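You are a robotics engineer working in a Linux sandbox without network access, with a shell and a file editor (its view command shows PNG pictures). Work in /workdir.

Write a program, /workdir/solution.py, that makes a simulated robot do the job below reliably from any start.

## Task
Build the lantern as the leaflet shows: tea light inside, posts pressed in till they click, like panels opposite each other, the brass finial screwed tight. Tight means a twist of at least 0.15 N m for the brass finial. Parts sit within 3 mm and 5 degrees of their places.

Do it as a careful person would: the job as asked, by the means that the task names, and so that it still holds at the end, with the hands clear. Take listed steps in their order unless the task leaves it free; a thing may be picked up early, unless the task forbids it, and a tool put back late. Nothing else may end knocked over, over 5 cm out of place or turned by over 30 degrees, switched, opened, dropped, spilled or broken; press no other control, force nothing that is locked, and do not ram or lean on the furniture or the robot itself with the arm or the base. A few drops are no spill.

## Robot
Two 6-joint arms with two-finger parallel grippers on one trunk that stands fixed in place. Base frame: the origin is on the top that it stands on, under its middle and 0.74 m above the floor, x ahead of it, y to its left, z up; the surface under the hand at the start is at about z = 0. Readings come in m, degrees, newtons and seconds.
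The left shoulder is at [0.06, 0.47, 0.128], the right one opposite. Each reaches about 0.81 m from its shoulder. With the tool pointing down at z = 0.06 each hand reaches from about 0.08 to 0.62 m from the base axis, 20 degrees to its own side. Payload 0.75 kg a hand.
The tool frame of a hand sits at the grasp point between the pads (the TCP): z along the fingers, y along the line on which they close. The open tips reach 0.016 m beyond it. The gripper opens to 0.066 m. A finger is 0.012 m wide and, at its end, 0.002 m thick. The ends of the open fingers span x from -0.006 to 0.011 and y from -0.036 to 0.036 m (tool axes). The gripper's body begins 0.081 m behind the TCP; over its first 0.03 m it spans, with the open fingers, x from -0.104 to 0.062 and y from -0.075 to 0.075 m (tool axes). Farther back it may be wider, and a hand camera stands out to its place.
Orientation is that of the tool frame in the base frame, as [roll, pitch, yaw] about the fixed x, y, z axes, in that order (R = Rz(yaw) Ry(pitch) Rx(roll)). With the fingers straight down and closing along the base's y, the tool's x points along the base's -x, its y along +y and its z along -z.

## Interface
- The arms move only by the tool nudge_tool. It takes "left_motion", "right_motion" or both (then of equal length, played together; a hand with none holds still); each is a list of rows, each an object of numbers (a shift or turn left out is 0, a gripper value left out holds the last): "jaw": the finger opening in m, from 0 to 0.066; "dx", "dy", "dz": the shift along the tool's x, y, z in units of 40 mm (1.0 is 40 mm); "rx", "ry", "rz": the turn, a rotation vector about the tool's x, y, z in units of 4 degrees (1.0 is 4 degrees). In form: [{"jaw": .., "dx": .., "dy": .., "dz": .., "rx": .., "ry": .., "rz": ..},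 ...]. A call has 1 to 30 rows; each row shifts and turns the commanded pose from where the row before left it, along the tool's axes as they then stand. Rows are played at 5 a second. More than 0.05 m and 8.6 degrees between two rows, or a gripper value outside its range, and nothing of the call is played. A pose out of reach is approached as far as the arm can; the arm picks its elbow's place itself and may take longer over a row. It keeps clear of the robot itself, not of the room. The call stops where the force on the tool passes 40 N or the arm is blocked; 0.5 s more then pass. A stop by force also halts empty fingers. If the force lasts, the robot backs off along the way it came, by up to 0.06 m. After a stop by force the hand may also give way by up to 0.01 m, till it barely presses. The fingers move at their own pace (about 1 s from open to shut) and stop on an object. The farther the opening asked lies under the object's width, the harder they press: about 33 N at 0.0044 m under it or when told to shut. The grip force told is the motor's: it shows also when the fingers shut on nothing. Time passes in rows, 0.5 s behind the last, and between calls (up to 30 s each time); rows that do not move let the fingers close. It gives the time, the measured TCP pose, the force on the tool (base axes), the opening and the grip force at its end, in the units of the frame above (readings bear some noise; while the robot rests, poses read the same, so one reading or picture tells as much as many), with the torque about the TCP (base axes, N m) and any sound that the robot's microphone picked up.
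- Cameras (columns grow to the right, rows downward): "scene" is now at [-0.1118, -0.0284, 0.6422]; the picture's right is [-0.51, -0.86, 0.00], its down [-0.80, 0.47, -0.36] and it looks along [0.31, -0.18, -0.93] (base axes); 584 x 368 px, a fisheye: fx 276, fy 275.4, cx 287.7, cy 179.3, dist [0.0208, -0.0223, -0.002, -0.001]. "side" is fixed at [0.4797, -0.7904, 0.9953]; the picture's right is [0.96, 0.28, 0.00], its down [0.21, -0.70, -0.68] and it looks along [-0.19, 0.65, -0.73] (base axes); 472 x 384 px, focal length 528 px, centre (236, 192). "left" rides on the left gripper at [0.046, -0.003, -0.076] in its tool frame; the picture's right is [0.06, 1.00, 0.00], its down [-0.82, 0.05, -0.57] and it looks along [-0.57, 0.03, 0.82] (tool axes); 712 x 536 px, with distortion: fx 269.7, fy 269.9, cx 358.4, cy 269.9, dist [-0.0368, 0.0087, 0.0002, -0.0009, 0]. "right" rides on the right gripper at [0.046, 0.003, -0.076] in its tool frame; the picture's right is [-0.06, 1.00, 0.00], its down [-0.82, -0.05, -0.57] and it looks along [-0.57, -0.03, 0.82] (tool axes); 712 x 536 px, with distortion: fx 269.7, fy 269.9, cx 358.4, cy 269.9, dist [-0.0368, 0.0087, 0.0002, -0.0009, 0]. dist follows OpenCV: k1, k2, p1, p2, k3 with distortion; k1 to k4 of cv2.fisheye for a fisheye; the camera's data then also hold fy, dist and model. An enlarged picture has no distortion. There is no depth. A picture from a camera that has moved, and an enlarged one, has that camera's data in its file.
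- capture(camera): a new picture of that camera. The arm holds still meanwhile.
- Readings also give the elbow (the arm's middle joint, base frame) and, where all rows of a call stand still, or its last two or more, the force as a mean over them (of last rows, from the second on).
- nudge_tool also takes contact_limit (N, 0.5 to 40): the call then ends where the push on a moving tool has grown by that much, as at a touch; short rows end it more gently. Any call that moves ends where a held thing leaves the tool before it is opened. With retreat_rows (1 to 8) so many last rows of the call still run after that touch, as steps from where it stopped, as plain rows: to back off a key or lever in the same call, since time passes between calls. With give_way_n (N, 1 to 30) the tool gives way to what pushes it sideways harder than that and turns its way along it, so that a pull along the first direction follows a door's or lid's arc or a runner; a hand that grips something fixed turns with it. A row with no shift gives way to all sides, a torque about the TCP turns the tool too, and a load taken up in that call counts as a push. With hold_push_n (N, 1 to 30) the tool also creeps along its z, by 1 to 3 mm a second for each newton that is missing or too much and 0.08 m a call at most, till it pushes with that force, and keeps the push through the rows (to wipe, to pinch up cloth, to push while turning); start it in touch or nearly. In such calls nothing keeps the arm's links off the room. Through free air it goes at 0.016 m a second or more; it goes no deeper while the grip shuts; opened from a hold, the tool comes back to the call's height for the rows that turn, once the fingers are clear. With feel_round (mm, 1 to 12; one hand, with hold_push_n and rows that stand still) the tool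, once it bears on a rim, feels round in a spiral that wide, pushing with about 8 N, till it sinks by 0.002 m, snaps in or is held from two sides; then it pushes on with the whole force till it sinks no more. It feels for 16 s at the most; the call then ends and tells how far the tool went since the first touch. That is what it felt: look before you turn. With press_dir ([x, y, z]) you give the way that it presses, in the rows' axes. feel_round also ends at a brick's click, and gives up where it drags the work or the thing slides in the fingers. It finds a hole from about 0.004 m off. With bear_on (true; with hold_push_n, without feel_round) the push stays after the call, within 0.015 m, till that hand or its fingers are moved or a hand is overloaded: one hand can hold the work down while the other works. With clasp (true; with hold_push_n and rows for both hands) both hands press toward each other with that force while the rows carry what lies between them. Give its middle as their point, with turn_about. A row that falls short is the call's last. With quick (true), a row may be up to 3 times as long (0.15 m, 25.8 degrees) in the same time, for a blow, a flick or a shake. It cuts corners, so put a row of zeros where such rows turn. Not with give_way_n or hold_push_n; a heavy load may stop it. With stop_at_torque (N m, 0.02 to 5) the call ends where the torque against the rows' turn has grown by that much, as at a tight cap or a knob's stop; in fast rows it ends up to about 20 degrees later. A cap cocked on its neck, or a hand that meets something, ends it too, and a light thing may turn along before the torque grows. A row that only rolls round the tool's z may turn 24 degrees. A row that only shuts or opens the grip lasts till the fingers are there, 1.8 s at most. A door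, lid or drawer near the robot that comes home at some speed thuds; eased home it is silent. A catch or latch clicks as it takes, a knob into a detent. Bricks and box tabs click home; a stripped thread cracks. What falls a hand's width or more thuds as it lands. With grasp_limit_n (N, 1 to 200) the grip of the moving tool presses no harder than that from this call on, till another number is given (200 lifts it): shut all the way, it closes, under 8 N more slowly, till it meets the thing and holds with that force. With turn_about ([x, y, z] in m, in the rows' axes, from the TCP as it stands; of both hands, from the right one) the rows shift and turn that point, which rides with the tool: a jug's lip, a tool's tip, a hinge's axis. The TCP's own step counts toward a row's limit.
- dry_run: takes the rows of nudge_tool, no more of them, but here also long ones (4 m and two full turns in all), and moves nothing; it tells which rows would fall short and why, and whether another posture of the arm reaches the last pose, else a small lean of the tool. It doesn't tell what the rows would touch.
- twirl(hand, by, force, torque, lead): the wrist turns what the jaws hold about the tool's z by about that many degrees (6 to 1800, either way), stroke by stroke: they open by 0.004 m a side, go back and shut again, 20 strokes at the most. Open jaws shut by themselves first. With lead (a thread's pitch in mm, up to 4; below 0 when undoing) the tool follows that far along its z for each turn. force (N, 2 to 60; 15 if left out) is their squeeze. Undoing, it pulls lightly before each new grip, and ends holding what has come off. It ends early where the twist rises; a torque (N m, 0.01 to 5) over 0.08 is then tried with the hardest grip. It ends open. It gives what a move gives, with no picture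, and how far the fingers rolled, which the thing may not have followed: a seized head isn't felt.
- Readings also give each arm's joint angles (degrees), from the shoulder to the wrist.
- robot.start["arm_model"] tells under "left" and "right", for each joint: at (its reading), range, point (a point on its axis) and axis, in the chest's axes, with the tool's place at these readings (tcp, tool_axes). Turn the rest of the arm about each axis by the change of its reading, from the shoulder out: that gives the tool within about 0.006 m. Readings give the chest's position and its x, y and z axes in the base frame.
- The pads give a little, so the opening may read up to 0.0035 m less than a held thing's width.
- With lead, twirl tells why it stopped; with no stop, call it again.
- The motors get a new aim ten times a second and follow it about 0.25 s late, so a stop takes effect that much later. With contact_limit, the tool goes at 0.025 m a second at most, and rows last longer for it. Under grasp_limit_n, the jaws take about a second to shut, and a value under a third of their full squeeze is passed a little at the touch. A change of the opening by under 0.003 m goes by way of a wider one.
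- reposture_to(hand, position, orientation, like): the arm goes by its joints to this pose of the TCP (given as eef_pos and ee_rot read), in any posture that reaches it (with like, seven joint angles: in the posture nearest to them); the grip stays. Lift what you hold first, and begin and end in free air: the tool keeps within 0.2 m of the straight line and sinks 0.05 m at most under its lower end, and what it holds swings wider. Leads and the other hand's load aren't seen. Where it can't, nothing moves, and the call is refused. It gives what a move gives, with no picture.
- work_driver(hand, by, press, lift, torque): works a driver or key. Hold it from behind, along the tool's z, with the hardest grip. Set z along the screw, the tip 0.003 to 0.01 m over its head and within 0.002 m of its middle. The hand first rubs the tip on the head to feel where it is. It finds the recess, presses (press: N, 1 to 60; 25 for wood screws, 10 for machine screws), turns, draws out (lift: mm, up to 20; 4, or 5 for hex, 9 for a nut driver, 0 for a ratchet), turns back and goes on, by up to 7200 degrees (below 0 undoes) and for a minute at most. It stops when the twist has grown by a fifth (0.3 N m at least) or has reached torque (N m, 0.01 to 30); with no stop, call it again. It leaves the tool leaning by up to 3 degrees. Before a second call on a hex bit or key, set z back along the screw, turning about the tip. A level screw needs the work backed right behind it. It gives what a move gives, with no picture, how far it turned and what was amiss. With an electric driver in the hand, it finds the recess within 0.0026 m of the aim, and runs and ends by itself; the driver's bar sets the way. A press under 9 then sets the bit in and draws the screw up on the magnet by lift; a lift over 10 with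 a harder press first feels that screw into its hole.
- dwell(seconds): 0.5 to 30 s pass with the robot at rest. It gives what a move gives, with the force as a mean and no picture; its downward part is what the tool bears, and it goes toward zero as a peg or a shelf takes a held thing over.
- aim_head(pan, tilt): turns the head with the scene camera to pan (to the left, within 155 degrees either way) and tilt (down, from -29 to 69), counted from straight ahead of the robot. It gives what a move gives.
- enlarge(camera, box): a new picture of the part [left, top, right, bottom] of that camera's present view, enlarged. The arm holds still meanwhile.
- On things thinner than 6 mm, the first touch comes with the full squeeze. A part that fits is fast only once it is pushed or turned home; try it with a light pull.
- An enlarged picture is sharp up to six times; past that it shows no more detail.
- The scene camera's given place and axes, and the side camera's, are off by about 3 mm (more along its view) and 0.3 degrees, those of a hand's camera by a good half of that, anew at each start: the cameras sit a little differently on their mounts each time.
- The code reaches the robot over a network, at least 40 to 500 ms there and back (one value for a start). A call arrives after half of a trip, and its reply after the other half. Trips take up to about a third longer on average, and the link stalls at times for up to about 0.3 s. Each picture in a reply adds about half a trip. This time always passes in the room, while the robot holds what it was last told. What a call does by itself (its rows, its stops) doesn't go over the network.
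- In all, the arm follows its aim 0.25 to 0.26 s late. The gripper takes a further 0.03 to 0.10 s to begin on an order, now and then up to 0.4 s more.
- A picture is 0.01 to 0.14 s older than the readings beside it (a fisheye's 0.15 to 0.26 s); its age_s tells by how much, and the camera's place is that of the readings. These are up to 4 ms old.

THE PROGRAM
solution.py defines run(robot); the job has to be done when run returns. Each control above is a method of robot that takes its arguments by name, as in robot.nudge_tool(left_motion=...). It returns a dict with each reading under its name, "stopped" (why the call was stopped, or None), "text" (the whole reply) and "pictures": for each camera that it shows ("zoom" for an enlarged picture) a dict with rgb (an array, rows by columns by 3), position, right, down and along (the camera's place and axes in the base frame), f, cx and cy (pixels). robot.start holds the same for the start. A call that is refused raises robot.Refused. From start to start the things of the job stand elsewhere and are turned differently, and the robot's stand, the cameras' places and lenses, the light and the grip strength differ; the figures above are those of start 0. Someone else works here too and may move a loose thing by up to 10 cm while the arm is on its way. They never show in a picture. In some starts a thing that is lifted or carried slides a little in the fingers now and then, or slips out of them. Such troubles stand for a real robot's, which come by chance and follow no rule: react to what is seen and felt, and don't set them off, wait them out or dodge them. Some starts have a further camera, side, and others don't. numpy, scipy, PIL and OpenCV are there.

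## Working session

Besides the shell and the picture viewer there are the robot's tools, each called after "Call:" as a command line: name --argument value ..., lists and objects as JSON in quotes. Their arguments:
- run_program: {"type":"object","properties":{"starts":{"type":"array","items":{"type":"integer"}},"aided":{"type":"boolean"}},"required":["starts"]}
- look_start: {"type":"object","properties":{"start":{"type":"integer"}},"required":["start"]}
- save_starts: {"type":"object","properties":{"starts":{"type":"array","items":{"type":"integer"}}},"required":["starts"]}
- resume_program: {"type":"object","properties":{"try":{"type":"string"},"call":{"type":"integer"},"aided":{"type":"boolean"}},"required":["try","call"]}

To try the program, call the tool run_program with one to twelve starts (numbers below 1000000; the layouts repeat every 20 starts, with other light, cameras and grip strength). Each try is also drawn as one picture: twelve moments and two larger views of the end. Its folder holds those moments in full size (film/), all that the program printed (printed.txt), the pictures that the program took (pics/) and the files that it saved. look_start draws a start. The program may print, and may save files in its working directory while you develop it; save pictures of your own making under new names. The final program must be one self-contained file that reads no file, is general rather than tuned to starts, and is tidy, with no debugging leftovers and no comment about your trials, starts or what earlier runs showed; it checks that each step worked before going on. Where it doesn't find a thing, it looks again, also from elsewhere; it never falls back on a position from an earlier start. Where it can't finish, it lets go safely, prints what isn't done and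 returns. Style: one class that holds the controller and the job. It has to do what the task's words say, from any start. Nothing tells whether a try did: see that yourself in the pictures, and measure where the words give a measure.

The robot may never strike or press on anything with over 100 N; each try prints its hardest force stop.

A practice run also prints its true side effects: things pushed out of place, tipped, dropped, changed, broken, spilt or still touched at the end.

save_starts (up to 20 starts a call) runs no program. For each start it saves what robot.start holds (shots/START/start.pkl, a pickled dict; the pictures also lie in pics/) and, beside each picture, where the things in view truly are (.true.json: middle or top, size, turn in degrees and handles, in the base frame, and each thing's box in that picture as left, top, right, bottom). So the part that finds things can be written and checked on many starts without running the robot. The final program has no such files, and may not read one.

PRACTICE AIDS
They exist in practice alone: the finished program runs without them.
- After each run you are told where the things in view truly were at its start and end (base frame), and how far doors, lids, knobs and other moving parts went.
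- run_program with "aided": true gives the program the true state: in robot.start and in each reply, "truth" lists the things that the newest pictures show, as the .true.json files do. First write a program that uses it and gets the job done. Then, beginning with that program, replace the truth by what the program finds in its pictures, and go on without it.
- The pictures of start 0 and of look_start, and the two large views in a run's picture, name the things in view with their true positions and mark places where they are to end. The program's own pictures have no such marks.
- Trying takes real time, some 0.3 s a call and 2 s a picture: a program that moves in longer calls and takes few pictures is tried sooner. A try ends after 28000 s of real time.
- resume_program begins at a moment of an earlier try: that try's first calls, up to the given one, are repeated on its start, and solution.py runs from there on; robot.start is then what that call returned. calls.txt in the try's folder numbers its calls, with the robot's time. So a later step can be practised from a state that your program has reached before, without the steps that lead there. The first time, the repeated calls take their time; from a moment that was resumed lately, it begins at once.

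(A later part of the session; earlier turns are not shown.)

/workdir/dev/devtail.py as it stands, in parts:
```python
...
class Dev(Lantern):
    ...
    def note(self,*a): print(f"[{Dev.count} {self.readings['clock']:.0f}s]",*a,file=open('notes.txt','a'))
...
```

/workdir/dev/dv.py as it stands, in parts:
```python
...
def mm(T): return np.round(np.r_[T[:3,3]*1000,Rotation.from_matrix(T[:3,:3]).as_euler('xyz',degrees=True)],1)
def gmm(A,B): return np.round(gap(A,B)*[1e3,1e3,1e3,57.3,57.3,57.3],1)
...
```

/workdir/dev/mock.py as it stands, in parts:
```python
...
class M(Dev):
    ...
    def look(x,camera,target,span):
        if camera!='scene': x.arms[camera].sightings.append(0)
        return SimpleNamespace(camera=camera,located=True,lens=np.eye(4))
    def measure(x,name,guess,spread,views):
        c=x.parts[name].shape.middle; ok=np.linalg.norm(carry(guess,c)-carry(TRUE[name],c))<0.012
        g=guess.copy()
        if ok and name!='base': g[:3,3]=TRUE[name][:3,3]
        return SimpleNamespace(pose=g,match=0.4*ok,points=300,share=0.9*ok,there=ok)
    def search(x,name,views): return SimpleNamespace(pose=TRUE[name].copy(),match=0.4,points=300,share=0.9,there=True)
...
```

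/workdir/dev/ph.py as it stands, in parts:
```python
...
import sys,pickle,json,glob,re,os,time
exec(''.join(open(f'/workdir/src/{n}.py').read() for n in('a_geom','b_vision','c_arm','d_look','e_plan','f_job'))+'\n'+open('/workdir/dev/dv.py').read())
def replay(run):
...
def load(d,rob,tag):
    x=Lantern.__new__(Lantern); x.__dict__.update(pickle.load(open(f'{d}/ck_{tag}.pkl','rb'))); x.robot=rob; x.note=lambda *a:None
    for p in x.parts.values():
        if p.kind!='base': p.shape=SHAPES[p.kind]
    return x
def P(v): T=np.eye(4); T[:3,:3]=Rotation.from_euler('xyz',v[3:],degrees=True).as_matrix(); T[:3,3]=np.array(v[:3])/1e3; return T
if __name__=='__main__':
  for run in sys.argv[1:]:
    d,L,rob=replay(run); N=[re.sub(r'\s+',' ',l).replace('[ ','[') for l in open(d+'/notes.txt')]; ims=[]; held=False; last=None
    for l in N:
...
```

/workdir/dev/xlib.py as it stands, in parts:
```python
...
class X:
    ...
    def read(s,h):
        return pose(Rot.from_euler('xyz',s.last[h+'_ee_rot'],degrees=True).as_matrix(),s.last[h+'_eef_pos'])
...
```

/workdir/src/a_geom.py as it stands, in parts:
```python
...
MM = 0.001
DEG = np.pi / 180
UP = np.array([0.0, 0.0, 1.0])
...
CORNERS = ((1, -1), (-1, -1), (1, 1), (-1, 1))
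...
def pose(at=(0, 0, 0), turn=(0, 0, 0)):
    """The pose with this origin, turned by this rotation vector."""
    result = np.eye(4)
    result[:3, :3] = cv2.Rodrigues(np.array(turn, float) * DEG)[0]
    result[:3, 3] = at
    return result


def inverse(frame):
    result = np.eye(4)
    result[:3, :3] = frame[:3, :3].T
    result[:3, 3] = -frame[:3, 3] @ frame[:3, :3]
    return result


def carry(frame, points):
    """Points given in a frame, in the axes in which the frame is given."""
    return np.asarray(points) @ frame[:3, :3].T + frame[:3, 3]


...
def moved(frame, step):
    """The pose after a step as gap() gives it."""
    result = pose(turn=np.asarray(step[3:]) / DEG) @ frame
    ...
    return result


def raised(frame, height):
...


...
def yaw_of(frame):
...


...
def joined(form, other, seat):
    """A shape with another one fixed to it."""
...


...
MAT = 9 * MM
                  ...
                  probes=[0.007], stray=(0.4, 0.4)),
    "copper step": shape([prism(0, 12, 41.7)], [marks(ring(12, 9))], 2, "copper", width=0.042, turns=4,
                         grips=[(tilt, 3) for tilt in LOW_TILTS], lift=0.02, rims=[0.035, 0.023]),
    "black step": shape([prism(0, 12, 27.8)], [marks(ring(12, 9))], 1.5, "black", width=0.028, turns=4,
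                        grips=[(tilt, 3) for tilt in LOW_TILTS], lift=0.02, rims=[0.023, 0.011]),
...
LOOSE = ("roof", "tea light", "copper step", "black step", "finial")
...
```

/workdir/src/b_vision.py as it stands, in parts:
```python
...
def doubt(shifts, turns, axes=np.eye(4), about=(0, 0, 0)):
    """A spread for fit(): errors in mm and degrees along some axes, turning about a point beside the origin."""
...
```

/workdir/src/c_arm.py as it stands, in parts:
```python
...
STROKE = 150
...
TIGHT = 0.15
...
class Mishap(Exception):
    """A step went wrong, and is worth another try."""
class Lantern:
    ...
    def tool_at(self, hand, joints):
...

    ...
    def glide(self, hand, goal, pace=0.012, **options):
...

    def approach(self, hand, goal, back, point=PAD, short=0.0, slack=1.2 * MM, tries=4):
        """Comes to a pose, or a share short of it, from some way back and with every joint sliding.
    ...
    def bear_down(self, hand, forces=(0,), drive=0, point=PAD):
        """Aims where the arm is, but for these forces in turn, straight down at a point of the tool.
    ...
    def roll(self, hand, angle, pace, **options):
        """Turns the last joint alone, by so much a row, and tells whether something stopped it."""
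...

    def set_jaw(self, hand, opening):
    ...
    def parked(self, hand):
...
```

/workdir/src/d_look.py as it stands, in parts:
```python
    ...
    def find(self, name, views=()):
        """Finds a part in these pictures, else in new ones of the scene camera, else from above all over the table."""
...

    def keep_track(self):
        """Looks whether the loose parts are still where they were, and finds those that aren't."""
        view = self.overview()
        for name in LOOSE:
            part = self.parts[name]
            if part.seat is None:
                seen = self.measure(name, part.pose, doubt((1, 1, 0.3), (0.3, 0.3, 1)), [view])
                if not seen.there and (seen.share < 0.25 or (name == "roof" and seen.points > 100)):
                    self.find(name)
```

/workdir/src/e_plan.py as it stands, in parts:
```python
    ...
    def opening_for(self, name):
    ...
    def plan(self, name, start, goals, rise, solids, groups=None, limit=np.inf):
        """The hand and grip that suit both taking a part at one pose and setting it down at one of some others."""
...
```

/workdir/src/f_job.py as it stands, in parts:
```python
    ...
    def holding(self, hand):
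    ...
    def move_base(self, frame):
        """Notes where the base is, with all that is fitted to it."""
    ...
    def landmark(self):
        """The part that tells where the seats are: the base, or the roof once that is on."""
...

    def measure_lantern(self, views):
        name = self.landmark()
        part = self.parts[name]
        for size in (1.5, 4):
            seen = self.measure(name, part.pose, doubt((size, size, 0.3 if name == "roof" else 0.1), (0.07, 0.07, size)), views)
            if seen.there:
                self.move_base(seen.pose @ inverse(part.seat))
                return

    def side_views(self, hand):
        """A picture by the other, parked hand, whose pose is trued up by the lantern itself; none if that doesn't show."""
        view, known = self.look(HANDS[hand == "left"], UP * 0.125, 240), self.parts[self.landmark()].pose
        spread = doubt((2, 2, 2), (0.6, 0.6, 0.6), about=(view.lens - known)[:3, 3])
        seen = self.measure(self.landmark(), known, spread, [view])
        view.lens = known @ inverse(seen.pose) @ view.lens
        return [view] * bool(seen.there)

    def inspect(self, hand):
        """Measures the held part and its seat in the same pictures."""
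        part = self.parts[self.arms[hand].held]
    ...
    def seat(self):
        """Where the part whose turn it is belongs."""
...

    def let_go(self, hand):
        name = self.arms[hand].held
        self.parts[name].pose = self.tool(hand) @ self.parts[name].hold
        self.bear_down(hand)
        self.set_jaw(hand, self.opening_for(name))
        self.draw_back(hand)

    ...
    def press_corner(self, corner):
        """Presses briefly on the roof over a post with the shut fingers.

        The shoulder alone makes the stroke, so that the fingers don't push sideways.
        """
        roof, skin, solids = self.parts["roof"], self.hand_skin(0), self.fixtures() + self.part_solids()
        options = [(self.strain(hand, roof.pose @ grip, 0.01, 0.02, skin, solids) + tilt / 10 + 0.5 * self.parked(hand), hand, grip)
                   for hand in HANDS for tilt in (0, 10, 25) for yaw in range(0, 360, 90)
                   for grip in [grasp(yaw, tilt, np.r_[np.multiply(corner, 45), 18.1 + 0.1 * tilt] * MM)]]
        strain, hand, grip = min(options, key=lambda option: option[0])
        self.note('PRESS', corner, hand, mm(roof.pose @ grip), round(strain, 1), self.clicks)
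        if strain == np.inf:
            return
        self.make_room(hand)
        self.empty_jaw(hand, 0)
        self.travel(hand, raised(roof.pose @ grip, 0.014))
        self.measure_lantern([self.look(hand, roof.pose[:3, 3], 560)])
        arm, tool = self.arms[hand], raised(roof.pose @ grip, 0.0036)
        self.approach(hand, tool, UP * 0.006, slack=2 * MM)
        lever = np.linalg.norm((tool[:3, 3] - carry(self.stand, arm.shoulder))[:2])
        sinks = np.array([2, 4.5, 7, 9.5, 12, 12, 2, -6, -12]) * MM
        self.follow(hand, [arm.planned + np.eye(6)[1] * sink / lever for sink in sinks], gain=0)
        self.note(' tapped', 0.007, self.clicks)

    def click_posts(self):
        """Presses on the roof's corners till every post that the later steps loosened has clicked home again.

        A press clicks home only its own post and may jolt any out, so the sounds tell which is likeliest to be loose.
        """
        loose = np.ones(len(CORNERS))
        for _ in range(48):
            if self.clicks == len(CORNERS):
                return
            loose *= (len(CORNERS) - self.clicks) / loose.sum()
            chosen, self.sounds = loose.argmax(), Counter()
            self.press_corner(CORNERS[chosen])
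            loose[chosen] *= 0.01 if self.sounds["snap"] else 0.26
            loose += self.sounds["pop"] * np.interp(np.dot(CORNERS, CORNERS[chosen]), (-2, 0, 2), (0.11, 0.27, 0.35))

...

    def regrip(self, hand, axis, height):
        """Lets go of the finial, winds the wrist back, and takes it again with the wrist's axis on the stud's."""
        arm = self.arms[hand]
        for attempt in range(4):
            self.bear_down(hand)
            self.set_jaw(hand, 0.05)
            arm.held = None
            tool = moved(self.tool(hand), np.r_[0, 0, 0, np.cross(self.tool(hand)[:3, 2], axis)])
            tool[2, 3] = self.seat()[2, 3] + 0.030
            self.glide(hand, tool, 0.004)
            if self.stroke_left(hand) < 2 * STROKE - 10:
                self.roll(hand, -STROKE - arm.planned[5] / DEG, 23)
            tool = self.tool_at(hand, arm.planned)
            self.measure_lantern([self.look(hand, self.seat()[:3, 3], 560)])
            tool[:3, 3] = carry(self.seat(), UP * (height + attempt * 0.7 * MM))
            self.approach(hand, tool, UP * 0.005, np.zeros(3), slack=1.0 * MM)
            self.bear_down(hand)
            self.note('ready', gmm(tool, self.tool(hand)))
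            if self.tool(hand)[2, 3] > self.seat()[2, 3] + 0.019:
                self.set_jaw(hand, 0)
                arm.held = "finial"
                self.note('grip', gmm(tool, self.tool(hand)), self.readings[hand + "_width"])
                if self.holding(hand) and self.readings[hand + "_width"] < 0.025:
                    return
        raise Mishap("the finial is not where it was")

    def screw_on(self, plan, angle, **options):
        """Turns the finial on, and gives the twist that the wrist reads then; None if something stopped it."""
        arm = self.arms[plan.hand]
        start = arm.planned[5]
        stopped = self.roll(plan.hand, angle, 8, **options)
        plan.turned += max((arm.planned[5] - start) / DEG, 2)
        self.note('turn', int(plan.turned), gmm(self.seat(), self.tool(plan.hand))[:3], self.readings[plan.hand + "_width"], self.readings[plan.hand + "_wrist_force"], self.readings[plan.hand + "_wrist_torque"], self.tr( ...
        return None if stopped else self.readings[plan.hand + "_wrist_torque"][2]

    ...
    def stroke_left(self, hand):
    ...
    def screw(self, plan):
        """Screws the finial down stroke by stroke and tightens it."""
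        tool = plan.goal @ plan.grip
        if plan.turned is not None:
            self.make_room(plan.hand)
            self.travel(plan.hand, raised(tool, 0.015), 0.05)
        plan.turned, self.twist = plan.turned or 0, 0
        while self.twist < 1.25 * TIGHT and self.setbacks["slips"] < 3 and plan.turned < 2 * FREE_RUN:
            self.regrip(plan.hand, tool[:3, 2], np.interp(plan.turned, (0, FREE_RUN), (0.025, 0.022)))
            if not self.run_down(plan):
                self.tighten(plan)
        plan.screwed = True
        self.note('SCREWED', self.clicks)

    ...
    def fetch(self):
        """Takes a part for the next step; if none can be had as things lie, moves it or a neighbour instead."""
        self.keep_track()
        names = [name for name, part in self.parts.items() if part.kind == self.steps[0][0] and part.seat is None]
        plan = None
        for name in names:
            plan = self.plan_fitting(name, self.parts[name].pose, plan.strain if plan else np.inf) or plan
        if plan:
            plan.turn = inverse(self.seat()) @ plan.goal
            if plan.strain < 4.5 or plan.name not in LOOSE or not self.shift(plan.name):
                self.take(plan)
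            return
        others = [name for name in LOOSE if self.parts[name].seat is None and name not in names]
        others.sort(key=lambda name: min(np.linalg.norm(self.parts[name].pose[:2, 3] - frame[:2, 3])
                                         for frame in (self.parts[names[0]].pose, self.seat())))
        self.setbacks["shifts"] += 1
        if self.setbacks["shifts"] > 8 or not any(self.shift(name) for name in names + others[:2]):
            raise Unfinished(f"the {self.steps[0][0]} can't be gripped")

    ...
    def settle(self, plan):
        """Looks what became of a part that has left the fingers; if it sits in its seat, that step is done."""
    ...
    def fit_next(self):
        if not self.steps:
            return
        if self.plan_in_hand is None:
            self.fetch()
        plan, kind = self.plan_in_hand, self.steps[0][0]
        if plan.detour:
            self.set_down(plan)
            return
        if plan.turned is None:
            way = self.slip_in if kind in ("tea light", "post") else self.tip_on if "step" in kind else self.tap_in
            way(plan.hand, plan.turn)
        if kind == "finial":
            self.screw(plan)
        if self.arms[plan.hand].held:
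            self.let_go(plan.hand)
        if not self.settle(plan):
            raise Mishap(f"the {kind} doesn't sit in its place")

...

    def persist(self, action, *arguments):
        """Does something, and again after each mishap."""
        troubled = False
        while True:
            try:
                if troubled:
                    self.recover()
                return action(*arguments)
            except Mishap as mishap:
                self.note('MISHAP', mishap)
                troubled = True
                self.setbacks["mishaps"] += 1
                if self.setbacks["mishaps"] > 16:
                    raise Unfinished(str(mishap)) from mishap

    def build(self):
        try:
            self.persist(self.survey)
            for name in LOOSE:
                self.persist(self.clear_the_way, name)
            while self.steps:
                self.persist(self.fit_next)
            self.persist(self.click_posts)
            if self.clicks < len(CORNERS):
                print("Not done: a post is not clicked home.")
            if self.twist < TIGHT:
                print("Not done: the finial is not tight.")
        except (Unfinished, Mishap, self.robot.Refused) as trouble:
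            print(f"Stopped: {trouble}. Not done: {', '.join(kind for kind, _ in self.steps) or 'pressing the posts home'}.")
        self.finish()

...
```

View /tmp/a.png

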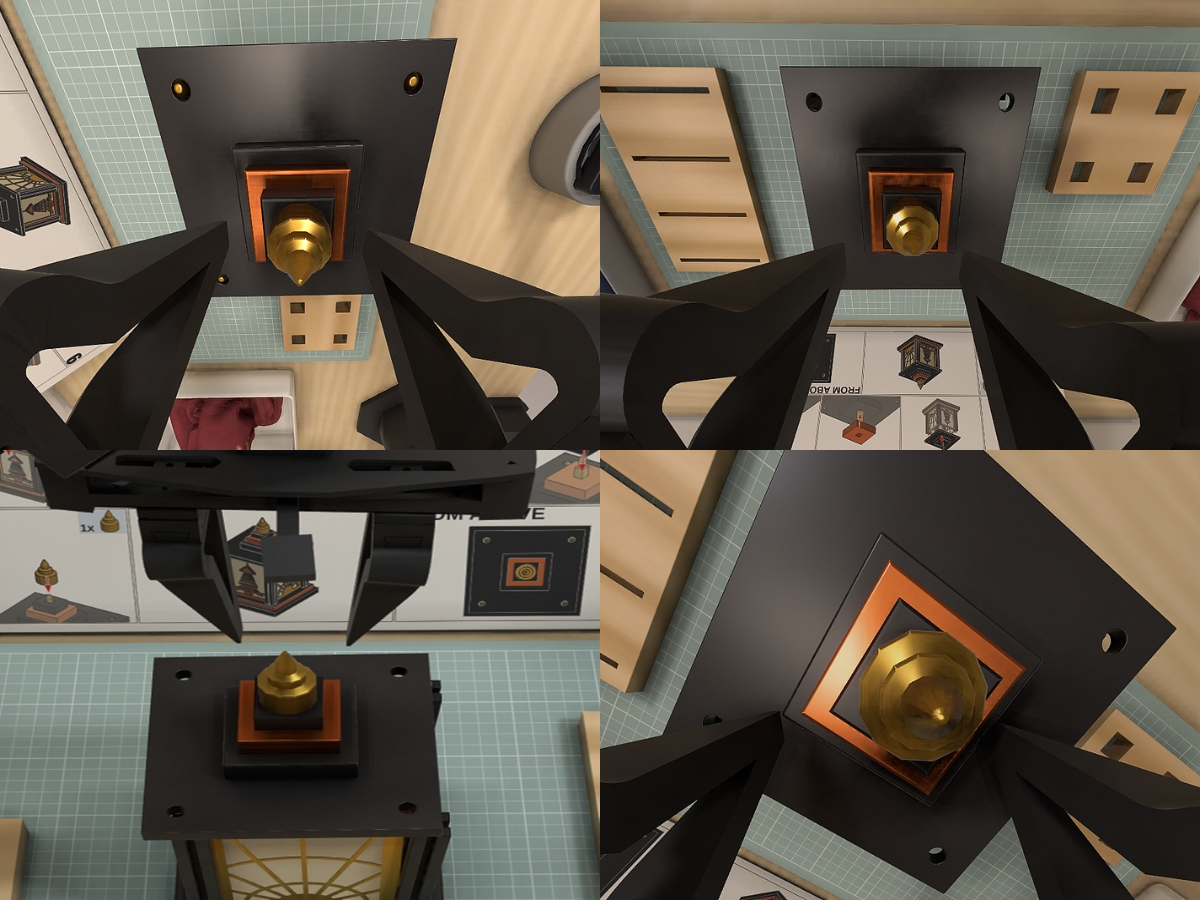

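```bash
cd /workdir; cat > dev/steps.py <<'EOF'
"""Fits the steps' yaw in the pictures of the screwing phase."""
import sys
exec(open('/workdir/dev/ph.py').read().split("if __name__")[0])
for run in sys.argv[1:]:
    d,L,rob=replay(run); N=[re.sub(r'\s+',' ',l).replace('[ ','[') for l in open(d+'/notes.txt')]
    x=load(d,rob,'1'); on=False; out=[]; last=None; turn=0; hand=None; zs=[]
    for l in N:
        if 'checkpoint 1\n' in l+'\n' or l.strip().endswith('checkpoint 1'): on=True
        m=re.search(r'turn (\d+) \[(\S+) (\S+) (\S+?) ?\]',l)
        if m: turn=int(m.group(1)); zs.append(float(m.group(4)))
        if 'TIGHTEN' in l: out.append('T')
        m=re.match(r'\[(\d+) \S+ fit roof \[(.*?)\] d',l)
        if not (on and m): continue
        n=int(m.group(1))
        if n==last or L[n-1]['name']!='enlarge' or L[n-1]['kw']['camera']=='scene': continue
        last=n; rob.n=n; x.readings.update(L[n-1]['r']); cam=L[n-1]['kw']['camera']
        if x.parked(cam): continue
        roof=P([float(v) for v in m.group(2).split()]); x.move_base(roof@inverse(x.parts['roof'].seat))
        x.parts['finial'].pose=x.seat(); v=x.look(cam,roof[:3,3],200)
        r=x.measure('roof',roof,doubt((1,1,.3),(.07,.07,1)),[v]); ys=[]
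        for name in('copper step','black step'):
            s=x.measure(name,r.pose@inverse(x.parts['roof'].seat)@x.parts[name].seat,doubt((.5,.5,.2),(.1,.1,4)),[v]); ys.append(f"{yaw_of(inverse(r.pose)@s.pose):.0f}")
        out.append(f"{turn}{'(z%.0f)'%min(zs) if zs else ''}:{','.join(ys)}"); zs=[]
    print(run[4:],' '.join(out[:17]))
EOF
export OMP_NUM_THREADS=1; (python3 dev/steps.py 035_start611 035_start613 035_start615 035_start617 & python3 dev/steps.py 035_start601 035_start604 035_start616 035_start619; wait)
```

```text
start611 0:0,0 300(z23):0,-0 600(z20):-0,0 900(z25):-1,1 1200(z21):-0,-0 1200:-1,1 1500(z18):-6,-6 1800(z19):-6,-5 2100(z24):-6,-5 T 2148(z20):-7,-7 2148:0,0 2148:-6,-7 2148:0,0 2148:-7,-7 2148:-6,-6 2148:0,0
start613 0:-0,1 300(z20):-0,1 600(z21):-0,0 900(z26):0,0 1200(z19):-3,-6 1500(z22):-3,-6 1800(z24):-3,-6 1800:-3,-6 2100(z22):-3,-6 T 2218(z21):-3,-6 T 2230(z25):-4,-6 2230:0,0 2230:-4,-7 2230:0,0 2230:-4,-5
start615 0:0,-0 300(z22):0,-0 600(z24):-0,-1 900(z22):-0,-1 1200(z23):-0,-1 1500(z22):-0,-1 1500:-0,-1 1800(z20):1,0 2100(z17):-1,-7 T 2130(z23):-1,-8 T 2154(z21):-1,-7 2154:0,0 2154:-1,-8 2154:0,0 2154:-1,-8
start617 0:-0,0 300(z24):0,-0 600(z22):-0,0 900(z23):-0,-0 1200(z23):-0,0 1500(z23):0,-0 1800(z20):-0,-0 1800:-0,0 2100(z21):-1,-1 T 2190(z21):-1,-0 2190:0,1
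start601 0:0,0 300(z23):0,0 600(z23):0,0 900(z23):0,0 1200(z21):0,0 1500(z20):0,0 1800(z22):0,0 2100(z22):0,0 T 2192(z21):0,-0 2192:0,0 2192:0,-0 2192:0,0
start604 0:0,-1 300(z21):0,-0 600(z23):0,0 900(z23):0,-0 1200(z23):0,0 1500(z20):-0,0 1800(z18):-0,0 2100(z21):-0,-0 T 2236(z21):-0,-1 2236:0,0 2236:-0,-0 2236:0,0 2236:0,0 2236:0,0
start616 0:-0,1 300(z24):-0,1 600(z23):-0,1 900(z24):-0,1 1200(z24):-0,1 1500(z23):-0,1 1800(z22):-0,1 2100(z20):-0,1 T 2208(z19):-0,-0 2208:-1,-0 2208:-0,-1 2208:0,0 2208:0,0 2208:-0,-0 2208:-0,-0 2208:-0,-1
start619 0:1,1 300(z24):1,1 600(z24):1,1 900(z23):1,1 1200(z23):1,1 1500(z22):1,1 1800(z20):1,1 2100(z22):0,1 T 2188(z22):1,0 2188:1,0 2188:1,1 2188:0,0 2188:1,0 2188:0,0 2188:1,1 2188:0,0
```

```bash
cd /workdir; cat > dev/zs.py <<'EOF'
import sys,re,glob
for d in sorted(glob.glob(f'runs/{sys.argv[1]}_start*')):
    out=[]; on=False; prev=None
    for l in open(d+'/notes.txt'):
        l=re.sub(r'\s+',' ',l).replace('[ ','[')
        m=re.search(r' ready \[(\S+) (\S+) (\S+)',l)
        if m: out.append(f'|r{float(m.group(3)):.1f}')
        m=re.search(r' grip \[(\S+) (\S+) (\S+).*\] (\S+)',l)
        if m: out.append(f'g{float(m.group(3)):.1f}')
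        m=re.search(r'turn (\d+) \[(\S+) (\S+) (\S+?) ?\]',l)
        if m and (int(m.group(1))%100==0): out.append(f'{float(m.group(4)):.1f}')
        if m: prev=m.group(4)
        if 'TIGHTEN' in l: out.append('T'+prev)
    print(d[-3:],' '.join(out))
EOF
python3 dev/zs.py 035; grep -h TIGHTEN runs/035_start*/notes.txt | sed 's/  */ /g' | cut -c1-200
```

```text
601 |r-0.9 g0.5 23.9 23.4 23.7 |r1.7 g0.3 24.3 24.0 23.3 |r-0.3 g-0.2 23.7 23.5 23.3 |r0.5 g-1.4 21.9 20.9 20.6 |r-2.2 g-2.1 20.8 20.4 19.7 |r-0.5 g-0.4 22.1 21.9 21.6 |r1.0 g0.9 22.7 22.1 21.8 |r0.3 g0.4 T21.4
602 |r-2.7 g-2.6 22.0 22.0 21.3 |r-1.2 g-1.2 23.0 22.7 22.5 |r0.4 g0.8 24.6 24.0 23.8 |r-1.1 g-1.4 22.3 21.8 21.1 |r0.4 g0.5 23.6 23.2 23.3 |r0.8 g0.8 22.6 22.4 21.9 |r-0.9 g-0.9 21.1 20.8 20.5 |r-3.0 g-2.8 T18.8
604 |r-1.4 g-2.6 22.0 21.7 21.2 |r-0.5 g-0.6 23.5 23.1 22.6 |r0.3 g0.3 24.1 23.7 23.0 |r0.3 g0.3 23.9 23.4 22.8 |r-0.1 g-1.1 21.4 20.8 20.4 |r-1.5 g-3.6 18.8 18.6 18.3 |r-0.7 g-0.6 21.5 20.9 20.6 |r-1.8 g-0.8 T20.9
605 |r0.1 g0.2 24.7 24.7 24.4 |r-0.7 g-0.8 23.4 23.1 22.7 |r-0.1 g-0.1 23.8 23.4 23.3 |r2.6 g2.6 25.9 25.6 25.3 |r-0.9 g-0.9 22.1 21.6 21.5 |r1.2 g1.2 23.8 23.3 23.1 |r-1.8 g-1.7 20.1 19.6 19.3 |r-1.3 g-1.2 20.6 T20.4
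607 |r-1.0 g-0.7 23.8 23.1 22.6 |r-1.3 g-2.1 21.7 21.4 20.2 |r3.2 g3.1 26.7 25.9 25.8 |r0.2 g0.3 23.3 22.3 22.0 |r-0.4 g-0.5 21.8 20.4 20.5 |r-0.4 g-0.1 21.5 21.1 20.8 |r0.5 g0.7 22.3 22.1 21.6 |r2.9 g3.0 T24.1
610 |r-1.2 g-1.0 23.4 23.6 23.1 |r5.2 g5.3 29.3 28.8 28.4 |r0.3 g0.8 24.2 23.6 23.3 |r2.6 g2.7 25.5 25.4 25.0 |r-2.6 g-2.4 20.2 20.0 19.7 |r0.5 g-0.6 21.6 21.4 21.1 |r1.7 g-1.1 20.4 20.4 20.1 |r-0.5 g0.4 T22.6
611 |r-0.5 g-0.4 23.8 23.4 22.8 |r0.2 g-1.1 21.9 20.5 19.8 |r4.3 g4.4 26.7 25.3 25.2 |r-0.4 g-0.3 22.5 21.7 21.4 |r-6.8 |r-4.6 g-3.6 18.6 18.3 18.9 |r-2.2 g-1.6 19.9 18.8 18.7 |r-1.0 g3.1 24.7 23.8 23.7 |r-0.2 g-0.1 T20.3
613 |r-4.5 g-3.9 20.3 20.1 19.7 |r-2.1 g-1.7 21.9 21.4 20.9 |r1.3 g2.9 26.7 26.0 25.8 |r-4.1 g-3.5 19.0 18.9 19.0 |r-1.0 g-0.7 22.2 21.9 21.8 |r-0.5 g1.5 24.1 23.7 23.5 |r-5.0 |r-2.5 g-0.3 22.5 22.5 21.7 |r-0.9 g-0.6 T21.2 |r2.4 g2.7 T24.7
615 |r-1.5 g-1.3 23.1 22.8 22.3 |r0.1 g0.7 24.1 23.5 23.6 |r0.2 g0.2 23.6 22.8 22.0 |r-0.3 g0.5 23.3 22.8 22.6 |r0.9 g1.0 23.0 22.7 21.9 |r-4.0 |r-1.2 g-1.4 21.4 20.5 20.6 |r-2.6 g-4.1 17.5 17.1 17.5 |r0.3 g2.2 T23.3 |r0.5 g0.0 T21.3
616 |r0.4 g0.4 25.0 24.7 24.4 |r-0.2 g-0.2 24.0 23.7 23.3 |r0.1 g0.1 24.1 23.7 23.5 |r0.7 g0.7 24.3 23.9 23.7 |r0.5 g0.5 23.5 23.1 22.8 |r-0.1 g-0.1 22.4 22.3 21.9 |r-1.1 g-1.0 20.7 20.5 20.2 |r-1.5 g-1.6 19.7 T19.4
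617 |r-0.0 g0.1 24.9 24.7 24.3 |r-1.9 g-2.0 22.2 22.2 21.9 |r-1.6 g-0.0 23.9 23.6 23.2 |r0.1 g0.1 23.6 23.3 22.8 |r-0.2 g0.7 23.6 23.0 22.9 |r-2.0 g-1.9 20.6 20.2 19.9 |r-3.4 |r-0.4 g-1.1 21.8 21.4 21.2 |r-1.4 g-0.9 T21.
619 |r0.1 g0.9 24.8 24.3 23.8 |r1.2 g1.2 25.5 25.2 24.5 |r0.0 g0.1 23.8 23.5 23.0 |r-0.2 g-0.1 22.8 22.9 23.2 |r0.3 g0.4 22.8 22.4 22.0 |r-1.4 g-1.4 21.0 20.8 20.5 |r0.2 g0.4 22.2 21.9 21.6 |r0.5 g0.5 T21.6
[540 1102s] TIGHTEN 0.12 [ 0. 0.01 -0.04 0.05 0.02 0. 0.02 0.06 0.07 0.08 0.09 0.16 0.15 0.2 0.28] 0.24 
[548 1053s] TIGHTEN 0.15 [ 0. 0. 0.02 -0.03 -0.01 0.01 0.03 0.03 0. 0.08 0.15 0.15 0.23 0.26] 0.245 
[558 1072s] TIGHTEN 0.15 [ 0. 0.04 0.02 -0.01 0.01 0.03 -0.03 -0.03 0.01 -0.04 0. 0.05 -0.04 0.11 0.09 0.16 0.15 0.22 0.21 0.15] 0.215 
[596 1268s] TIGHTEN 0.12 [ 0. 0.04 -0.04 -0.01 0.01 0. -0.02 0. 0.02 0.08 0.15 0.11 0.2 0.21 0.32] 0.265 
[568 1144s] TIGHTEN 0.12 [ 0. 0.02 0.03 0.03 0.03 0.02 -0.02 -0.01 -0.01 0.08 0.08 0.13 0.14 0.21 0.24] 0.225 
[522 1006s] TIGHTEN 0.12 [ 0. 0.07 0.05 0. 0. 0.04 0.03 -0.01 -0.01 0.06 0.03 0.05 0.06 0.06 0.12 0.18 0.21 0.27] 0.24 
[560 1042s] TIGHTEN 0.12 [ 0. -0.01 0.06 0.05 0.13 0.11 0.19 0.18 0.22 0.25] 0.235 
[601 1127s] TIGHTEN 0.13 [ 0. -0.04 -0.02 0. -0.02 0. 0.01 -0.01 0.02 0.06 0.07 0.1 0.14 -0.09 0.06 0.05 0.18] 0.12 
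[616 1146s] TIGHTEN 0.13 [0. 0.18 0.23 0.24] 0.235 
[563 1039s] TIGHTEN 0.12 [0. 0.14 0.1 0.09 0. 0.09 0.15] 0.12 
[580 1058s] TIGHTEN 0.12 [0. 0.19 0.22 0.15 0.11 0.08 0.03] 0.205 
[604 1272s] TIGHTEN 0.14 [ 0. 0.02 -0.01 -0.07 -0.01 0. 0.03 0.01 0.07 0.02 0.13 0.16 0.2 0.08 0.28 0.35] 0.315 
[579 1108s] TIGHTEN 0.13 [ 0. 0.01 0. -0.02 0.02 0.01 0. 0.05 0.09 0.16 0.03 0.21 0.29] 0.25 
[575 1089s] TIGHTEN 0.13 [ 0. -0.02 0.02 -0.01 0.01 0.05 0.02 0.04 0.12 0.13 0.13 0.18 0.2 0.28] 0.24 
```

```bash
cd /workdir; cat > dev/rel.py <<'EOF'
import sys,re,glob,pickle,numpy as np
for d in sorted(glob.glob(f'runs/{sys.argv[1]}_start*')):
    L=pickle.load(open(d+'/log.pkl','rb')); N=open(d+'/notes.txt').read()
    ms=re.findall(r'\[(\d+) \S+ PLAN finial (\w+)',N); 
    if not ms or 'SCREWED' not in N: continue
    hand=ms[-1][1]; n0=int(ms[-1][0]); n1=int(re.search(r'\[(\d+) \S+ SCREWED',N).group(1)); out=[]
    M=[e for e in L if n0<e['n']<=n1+3 and e['name']=='nudge_tool' and hand+'_motion' in e['kw']]
    for a,b,c in zip(M,M[1:],M[2:]):
        rows=c['kw'][hand+'_motion']
        if len(rows)==1 and rows[0].get('jaw',0)>0.03 and a['r'][hand+'_width']<0.024:
            p=[np.array(e['r'][hand+'_eef_pos'])*1000 for e in (a,b,c)]
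            out.append(f"{p[1][2]-p[0][2]:.1f}/{p[2][2]-p[1][2]:.1f}/{np.linalg.norm((p[2]-p[1])[:2]):.0f}")
    slides=[m for m in re.findall(r'fit (\w+)[^\[\n]*\[[^\]]*\] d \[([^\]]*)\] (\S+) \S+ \d+ \n',N) if np.linalg.norm([float(v) for v in m[1].split()[:3]])>4 and float(m[2])>0.3]
    print(d[-3:],hand,' '.join(out)); print('      big:',[(m[0],re.sub(' +',' ',m[1].strip())) for m in slides][:5])
EOF
python3 dev/rel.py 035
```

```text
601 left 0.0/-0.1/0 0.0/0.2/0 0.1/-0.1/1 -0.2/0.5/0 0.2/-0.3/1 0.0/0.1/0 0.0/0.0/0 0.1/-0.6/1 0.0/0.2/0
      big: [('tea', '0.8 -0.8 -4.9 0. 0.2 0.'), ('post', '0.1 -0.3 -4.7 -0.1 0.2 -1.'), ('roof', '-0.1 -0. -5.9 -0. 0. -0.5'), ('roof', '-0.1 -0. -8.9 -0. 0. -0.5'), ('copper', '-0.7 0.3 -4.7 0.5 -0.5 0.5')]
602 left 0.0/0.5/0 -0.1/0.3/0 -0.1/0.1/0 0.1/-0.3/1 0.0/0.0/1 0.0/0.2/1 0.0/-0.7/1 -0.1/0.1/0 0.0/0.2/1
      big: [('tea', '-0.5 -0. -5. -0.2 0.2 -0.1'), ('panel', '-0.1 -0. -4.3 -0.2 -0.2 -0.'), ('roof', '0.1 0.4 -5.2 -0.2 -0.3 -0.2'), ('copper', '-0.1 0.5 -5. -0.2 -0.4 -0.2')]
604 left -0.2/0.0/0 0.0/0.0/0 0.1/0.0/0 0.1/0.1/1 -0.1/0.2/1 -0.3/0.0/0 0.1/-0.9/1 0.0/0.2/1 0.4/-0.6/1
      big: [('tea', '-0.2 0.8 -7.5 0.2 0.4 0.8'), ('post', '-0.4 -0.2 -4.2 0. 0.1 -0.8'), ('roof', '-0.2 0.3 -6. 0.1 0.2 -0.2'), ('roof', '-0.3 0.4 -8.8 0.2 0.2 -0.1'), ('copper', '-0.3 -0.7 -4.9 -0.1 -0.8 0.3')]
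605 left 0.0/0.0/0 0.0/-0.1/1 0.0/0.1/0 0.0/0.1/0 -0.1/-0.2/1 0.1/-0.1/1 0.1/0.0/0 0.1/0.1/1 0.1/0.1/1
      big: [('tea', '0.4 0.9 -5.3 -0.1 -0.3 -0.'), ('tea', '0.3 0.8 -10.1 -0.3 -0.1 0.1'), ('post', '-0.4 -0.3 -4.2 -0.1 0. -0.2'), ('panel', '-0.1 0.4 -6.6 -0.1 0.2 -0.3'), ('panel', '-0.1 0.4 -6.6 -0.1 0.2 -0.3')]
607 left -0.2/0.8/0 0.2/-1.5/1 0.1/-1.5/1 0.1/-0.2/0 0.1/0.0/1 0.2/0.0/0 0.2/-0.1/2 0.2/-0.2/2 0.1/-0.1/1
      big: [('tea', '-0.2 0.3 -4.5 0.1 -0.1 0.2'), ('post', '-0.1 -0.4 -4.2 -0.2 0.1 -2.6'), ('roof', '-0.7 1.3 -4.7 -0.6 0.2 0.1'), ('roof', '-0.8 1.2 -7.5 -0.2 0.3 0.2'), ('copper', '0.3 0.2 -4.4 0.1 -0.7 0.1')]
610 right 0.1/-0.1/1 1.9/-0.7/0 0.0/0.1/0 1.5/0.1/0 0.1/-0.5/1 0.2/0.2/1 0.2/-1.4/1 1.5/-0.8/2 0.1/0.2/1
      big: [('base', '0.3 3.7 2.6 0.2 0.2 -0.1'), ('tea', '-0. -0.7 -4.3 0.4 0.3 0.2'), ('tea', '-0.5 0.1 -8.1 0.9 0.4 0.9'), ('base', '-0.1 3.7 2.4 0.2 0.1 -0.'), ('base', '0.4 3.5 2.4 0.2 0.3 -0.1')]
611 right 0.0/-0.5/0 0.1/0.1/2 0.0/-2.9/1 -0.2/-0.1/0 0.6/0.2/0 -0.3/-0.5/2 0.6/0.1/0 2.1/2.2/2 0.1/0.2/0
      big: [('base', '4.1 0.8 -2. 0.2 -0. 0.4'), ('tea', '-0.4 -1. -7.7 -0.7 0.3 -0.1'), ('panel', '-0.6 0. -4. 0.1 0.1 -0.2'), ('roof', '2.7 0.6 -5.7 -0.1 0.2 0.2'), ('copper', '-0.5 0.2 -4.1 0.7 -0.7 -0.3')]
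613 right 1.5/-1.2/2 0.5/0.2/1 0.0/0.1/0 1.0/1.3/1 0.0/0.2/2 3.3/0.0/1 0.0/-1.8/0 0.2/0.2/0 2.6/0.5/2 0.1/0.0/1
      big: [('tea', '0. -0.7 -4.7 0.6 0. -0.3'), ('tea', '-0.1 -0.5 -9.3 1. 0.1 0.'), ('post', '0.3 0.4 -5.2 -0. -0. 0.3'), ('panel', '0.3 -0.3 -4.1 -0.7 0.1 -0.2'), ('roof', '-0.3 -0. -6.2 -0. 0.1 -0.3')]
615 left -0.4/0.0/1 0.3/-1.0/1 -0.1/-0.2/1 0.1/0.2/1 0.1/-0.2/1 0.1/-0.1/0 0.2/-0.3/1 0.9/-0.1/1 0.0/-1.6/1 -0.3/0.0/1
      big: [('tea', '0.1 -0.6 -4.5 0.4 0.2 0.1'), ('tea', '-0.1 -0.3 -9. 0.5 0.3 0.5'), ('post', '1.4 -5.2 -6.1 -5.2 -0.7 -0.2'), ('post', '1.4 -5.5 -6.4 -5.5 -0.7 -0.2'), ('post', '-0.7 -6.1 -0.4 -6.2 1. -0.5')]
616 left -0.2/0.0/0 0.0/0.1/0 0.0/-0.1/1 0.1/-0.1/1 0.0/0.3/1 0.0/0.1/0 0.0/-0.8/1 0.0/0.0/0 -0.1/0.0/1
      big: [('tea', '0.4 -0.5 -4.5 0.5 0. -0.8'), ('tea', '0.4 -0.2 -9.1 0.7 -0.1 0.2'), ('panel', '-7.8 -0.2 -0.1 -0. -0.2 0.5'), ('roof', '0.4 -0.7 -5.8 0.2 0.2 0.1'), ('roof', '0.2 -0.7 -8.3 0.3 0.3 0.2')]
617 left -0.1/-1.2/0 0.0/0.3/1 -0.1/-2.4/0 0.0/-0.4/0 0.1/0.0/0 0.6/0.1/1 0.3/0.0/1 0.1/0.1/1 1.9/-0.1/0
      big: [('tea', '0.4 -0.5 -4.8 0.9 0.3 0.1'), ('tea', '0.3 -0.3 -9.5 1.1 0.2 0.3'), ('post', '0.3 0.4 -5.3 -0.1 -0. -0.3'), ('roof', '-0.6 0.5 -5.6 -0. 0.2 -0.3'), ('roof', '-0.6 0.4 -8.5 0.1 0.2 -0.2')]
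619 left 0.0/0.0/0 0.1/0.1/0 0.1/-1.6/1 0.0/0.0/0 0.1/0.1/0 0.1/-0.5/1 0.0/0.1/0 0.0/0.1/0 0.1/-0.2/1
      big: [('tea', '-0. -0.7 -4.9 0.9 0.3 -0.3'), ('tea', '-0.1 -0.4 -9.5 1.2 0.3 -0.2'), ('post', '-0.2 0.1 -4.2 0.1 -0. -0.3'), ('panel', '-8.2 0.3 -1. 0. 0.1 -0.1'), ('panel', '-8.8 -0.3 0.1 -0.1 -0.3 0.4')]
```

```bash
cd /workdir; cat > dev/slides.py <<'EOF'
import sys,re,glob,pickle,numpy as np
for d in sorted(glob.glob(f'runs/{sys.argv[1]}_start*')):
    L=pickle.load(open(d+'/log.pkl','rb')); N=[re.sub(r'\s+',' ',l).replace('[ ','[') for l in open(d+'/notes.txt')]
    held=None; out=[]; seen=set(); first={}
    for i,l in enumerate(N):
        m=re.search(r'PLAN (.*?) (left|right)',l)
        if m: name=m.group(1); held=None
        if 'gripped' in l: held=name
        m=re.match(r'\[(\d+) \S+ fit (.*?) \[(.*?)\] d \[(.*?)\] (\S+)',l)
        if m and m.group(2)==held and not any('SEATED' in k for k in N[i:i+4]) and m.group(1) not in seen:
            seen.add(m.group(1)); v=np.array([float(t) for t in m.group(4).split()])
            if np.linalg.norm(v[:3])>2.5 or np.linalg.norm(v[3:])>3.5: out.append(f"{m.group(1)}:{held} {v.round(0).astype(int).tolist()} {m.group(5)}")
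    print(d[-3:],'; '.join(out))
EOF
python3 dev/slides.py 035; grep -h "LOOKED" runs/035_start*/notes.txt | awk '{print $4,$NF}' | sort | uniq -c; grep -h "TRY" runs/035_start*/notes.txt | awk '{print $4,($5=="panel"?$6:$5),$NF}' | sort | uniq -c
```

```text
601 
602 
604 41:copper step [3, 0, -1, 0, 0, 1] 0.45
605 252:panel 2 [-1, 0, -6, -1, 0, 1] 0.35; 340:roof [0, -1, -2, 0, 0, 0] 0.31; 436:finial [1, 6, 1, 0, 0, -1] 0.26
607 403:finial [1, 4, 0, 0, 0, 0] 0.11
610 
611 53:tea light [1, 2, 1, 1, 0, 0] 0.31
613 288:panel 4 [0, 0, -4, -1, 0, 0] 0.42
615 148:post 2 [-1, -1, 2, -2, 0, -1] 0.26; 167:post 2 [0, -1, -2, 0, 0, 1] 0.28; 180:post 2 [-1, -6, 0, -6, 1, 0] 0.32; 274:panel 2 [0, 0, -3, 0, 0, 0] 0.44
616 428:finial [2, -4, -2, 0, 0, -1] 0.23
617 42:copper step [-4, -1, 0, 0, 0, 0] 0.38
619 
     48 0.106 IN
     49 0.114 IN
     12 finial 0.011 IN
      4 finial 0.011 blocked
     12 roof 0.008 IN
      7 roof 0.008 blocked
     24 sunburst 0.106 IN
      1 sunburst 0.106 blocked
     25 sunburst 0.114 IN
      1 sunburst 0.114 blocked
     24 tree 0.106 IN
     24 tree 0.114 IN
      4 tree 0.114 blocked
```

```bash
cd /workdir; cat > dev/ed.py <<'EOF'
def sub(path, old, new):
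    s=open(path).read(); assert s.count(old)==1,(path,old[:60],s.count(old)); open(path,'w').write(s.replace(old,new))
def between(path, first, after, new):
    s=open(path).read(); i=s.index(first); j=s.index(after,i) if after else len(s); open(path,'w').write(s[:i]+new+s[j:])
A,B,C,D,E,F=[f'/workdir/src/{n}.py' for n in('a_geom','b_vision','c_arm','d_look','e_plan','f_job')]
EOF
python3 - <<'EOF'
exec(open('/workdir/dev/ed.py').read())
between(F,'    def measure_lantern(','    def side_views(','''    def measure_lantern(self, views):
        """Measures where the seats are.  If the roof has jumped off its pegs, they are taken to have gone with it."""
        name, base = self.landmark(), self.parts["base"]
        part = self.parts[name]
        guesses = [(part.pose, doubt((size, size, 0.3 if name == "roof" else 0.1), (0.07, 0.07, size))) for size in (1.5, 4)]
        if name == "roof":
            guesses += [(raised(base.home @ part.seat, height), doubt((size, size, 2), (1.5, 1.5, 3)))
                        for height, size in ((0, 2), (0.008, 3), (0.008, 7))]
        for guess, spread in guesses:
            seen = self.measure(name, guess, spread, views)
            if seen.there:
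                self.move_base(seen.pose @ inverse(part.seat))
                base.home = base.home if self.roof_off() else base.pose
                return

    def roof_off(self):
        return self.parts["base"].pose[2, 3] > MAT + 0.003

''')
sub(F,'''    def let_go(self, hand):
        name = self.arms[hand].held
        self.parts[name].pose = self.tool(hand) @ self.parts[name].hold
        self.bear_down(hand)
        self.set_jaw(hand, self.opening_for(name))''','''    def let_go(self, hand, opening=None):
        name = self.arms[hand].held
        self.parts[name].pose = self.tool(hand) @ self.parts[name].hold
        self.bear_down(hand)
        self.set_jaw(hand, opening or self.opening_for(name))''')
between(F,'    def regrip(','    def screw_on(','''    def regrip(self, hand, axis, height):
        """Lets go of the finial, winds the wrist back, and takes it again with the wrist's axis on the stud's.

        The fingertips have to stay well above the steps, or they would drag them round.
        """
        arm = self.arms[hand]

        def level():
            return abs(self.tool(hand)[2, 3] - self.seat()[2, 3] - height) < height - 0.022

        for _ in range(5):
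            self.bear_down(hand)
            self.set_jaw(hand, 0.05)
            arm.held = None
            tool = moved(self.tool(hand), np.r_[0, 0, 0, np.cross(self.tool(hand)[:3, 2], axis)])
            tool[2, 3] = self.seat()[2, 3] + 0.032
            self.glide(hand, tool, 0.004)
            if self.stroke_left(hand) < 2 * STROKE - 10:
                self.roll(hand, -STROKE - arm.planned[5] / DEG, 23)
            tool = self.tool_at(hand, arm.planned)
            self.measure_lantern([self.look(hand, self.seat()[:3, 3], 560)])
            tool[:3, 3] = carry(self.seat(), UP * height)
            self.approach(hand, tool, UP * 0.005, np.zeros(3), slack=1.0 * MM)
            self.bear_down(hand)
            self.note('ready', gmm(tool, self.tool(hand)))
            if level():
                self.set_jaw(hand, 0)
                arm.held = "finial"
                self.note('grip', gmm(tool, self.tool(hand)), self.readings[hand + "_width"])
                if level() and self.holding(hand) and self.readings[hand + "_width"] < 0.025:
                    return
        raise Mishap("the finial is not where it was")

''')
sub(F,'(0.025, 0.022)))','(0.027, 0.0248)))')
sub(F,'while self.twist < 1.25 * TIGHT and','while self.twist < 1.4 * TIGHT and')
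sub(F,'''            self.let_go(plan.hand)
        if not self.settle(plan):''','''            self.let_go(plan.hand, 0.05 * plan.screwed)
        if not self.settle(plan):''')
sub(F,'''        for _ in range(48):
            if self.clicks == len(CORNERS):''','''        for _ in range(48):
            if self.clicks == len(CORNERS) or self.roof_off():''')
sub(F,'''        self.measure_lantern([self.look(hand, roof.pose[:3, 3], 560)])
        arm, tool = self.arms[hand], raised(roof.pose @ grip, 0.0036)''','''        self.measure_lantern([self.look(hand, roof.pose[:3, 3], 560)])
        if self.roof_off():
            return
        arm, tool = self.arms[hand], raised(roof.pose @ grip, 0.0036)''')
sub(F,'''    def persist(self''','''    def reopen_roof(self):
        """Makes the roof, with all that is on it, the next step again."""
        roof = self.parts["roof"]
        for name in [name for name in LOOSE[2:] if name in self.parts]:
            roof.shape = joined(roof.shape, self.parts[name].shape, inverse(roof.seat) @ self.parts.pop(name).seat)
        self.steps, roof.seat = [("roof", roof.seat)], None
        self.move_base(self.parts["base"].home)

    def persist(self''')
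sub(F,'''            while self.steps:
                self.persist(self.fit_next)
            self.persist(self.click_posts)
''','''            while self.steps:
                self.persist(self.fit_next)
                if not self.steps:
                    self.persist(self.click_posts)
                    if self.roof_off():
                        self.reopen_roof()
''')
sub(F,'''        others = [name for name in LOOSE if self.parts[name].seat is None and name not in names]''','''        others = [name for name in self.loose_parts() if name not in names]''')
sub(D,'''    def keep_track(self):''','''    def loose_parts(self):
        return [name for name in LOOSE if name in self.parts and self.parts[name].seat is None]

    def keep_track(self):''')
sub(D,'''        for name in LOOSE:
            part = self.parts[name]
            if part.seat is None:
                seen = self.measure(name, part.pose, doubt((1, 1, 0.3), (0.3, 0.3, 1)), [view])
                if not seen.there and (seen.share < 0.25 or (name == "roof" and seen.points > 100)):
                    self.find(name)''','''        for name in self.loose_parts():
            seen = self.measure(name, self.parts[name].pose, doubt((1, 1, 0.3), (0.3, 0.3, 1)), [view])
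            if not seen.there and (seen.share < 0.25 or (name == "roof" and seen.points > 100)):
                self.find(name)''')
EOF
cat > /tmp/t617.py <<'EOF'
exec(open('/workdir/dev/ph.py').read().split("if __name__")[0])
d,L,rob=replay('035_start617'); x=load(d,rob,'1'); x.parts['base'].home=x.parts['base'].pose; x.parts['finial'].pose=x.seat()
meas=x.measure
def rec(*a): r=meas(*a); print('   ',mm(r.pose),round(r.match,2),r.points,r.there); return r
x.measure=rec; start=x.parts['base'].pose
for ns in ((583,),(583,584),(583,584,586),(587,588),(590,)):
    views=[]; x.move_base(start)
    for n in ns: rob.n=n; x.readings.update(L[n-1]['r']); views.append(x.look(L[n-1]['kw']['camera'],x.seat()[:3,3],200))
    print(ns); x.measure_lantern(views); print(x.roof_off())
EOF
OMP_NUM_THREADS=1 python3 /tmp/t617.py
```

```text
(583,)
    [ -1.5   2.8 136.6   0.   -0.1   0.3] 0.25 255 True
False
(583, 584)
    [ -1.5   2.8 136.6   0.   -0.1   0.3] 0.14 596 False
    [  5.1   8.1 136.8   0.   -0.1   0.5] 0.21 576 False
    [ -0.8   6.5 146.3  -0.7   0.2   0.4] 0.4 618 True
True
(583, 584, 586)
    [ -1.5   2.8 136.6   0.   -0.1   0.3] 0.12 819 False
    [  4.8   3.4 136.8   0.   -0.    0.9] 0.16 811 False
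    [  0.    6.5 144.9  -1.1  -0.2   0.2] 0.31 836 True
True
(587, 588)
    [  4.5   0.9 136.9   0.   -0.    0.5] 0.18 526 False
    [  4.6   7.5 136.8   0.   -0.    0.5] 0.19 502 False
    [ -0.6   5.6 145.9  -0.6   0.1   0.3] 0.4 539 True
True
(590,)
    [  2.6   1.5 136.7   0.   -0.1   0.3] 0.22 222 False
    [  2.7   1.5 136.7   0.   -0.1   0.3] 0.22 222 False
    [ -2.3   6.1 145.9  -0.4   0.2   0.1] 0.53 218 True
True
```

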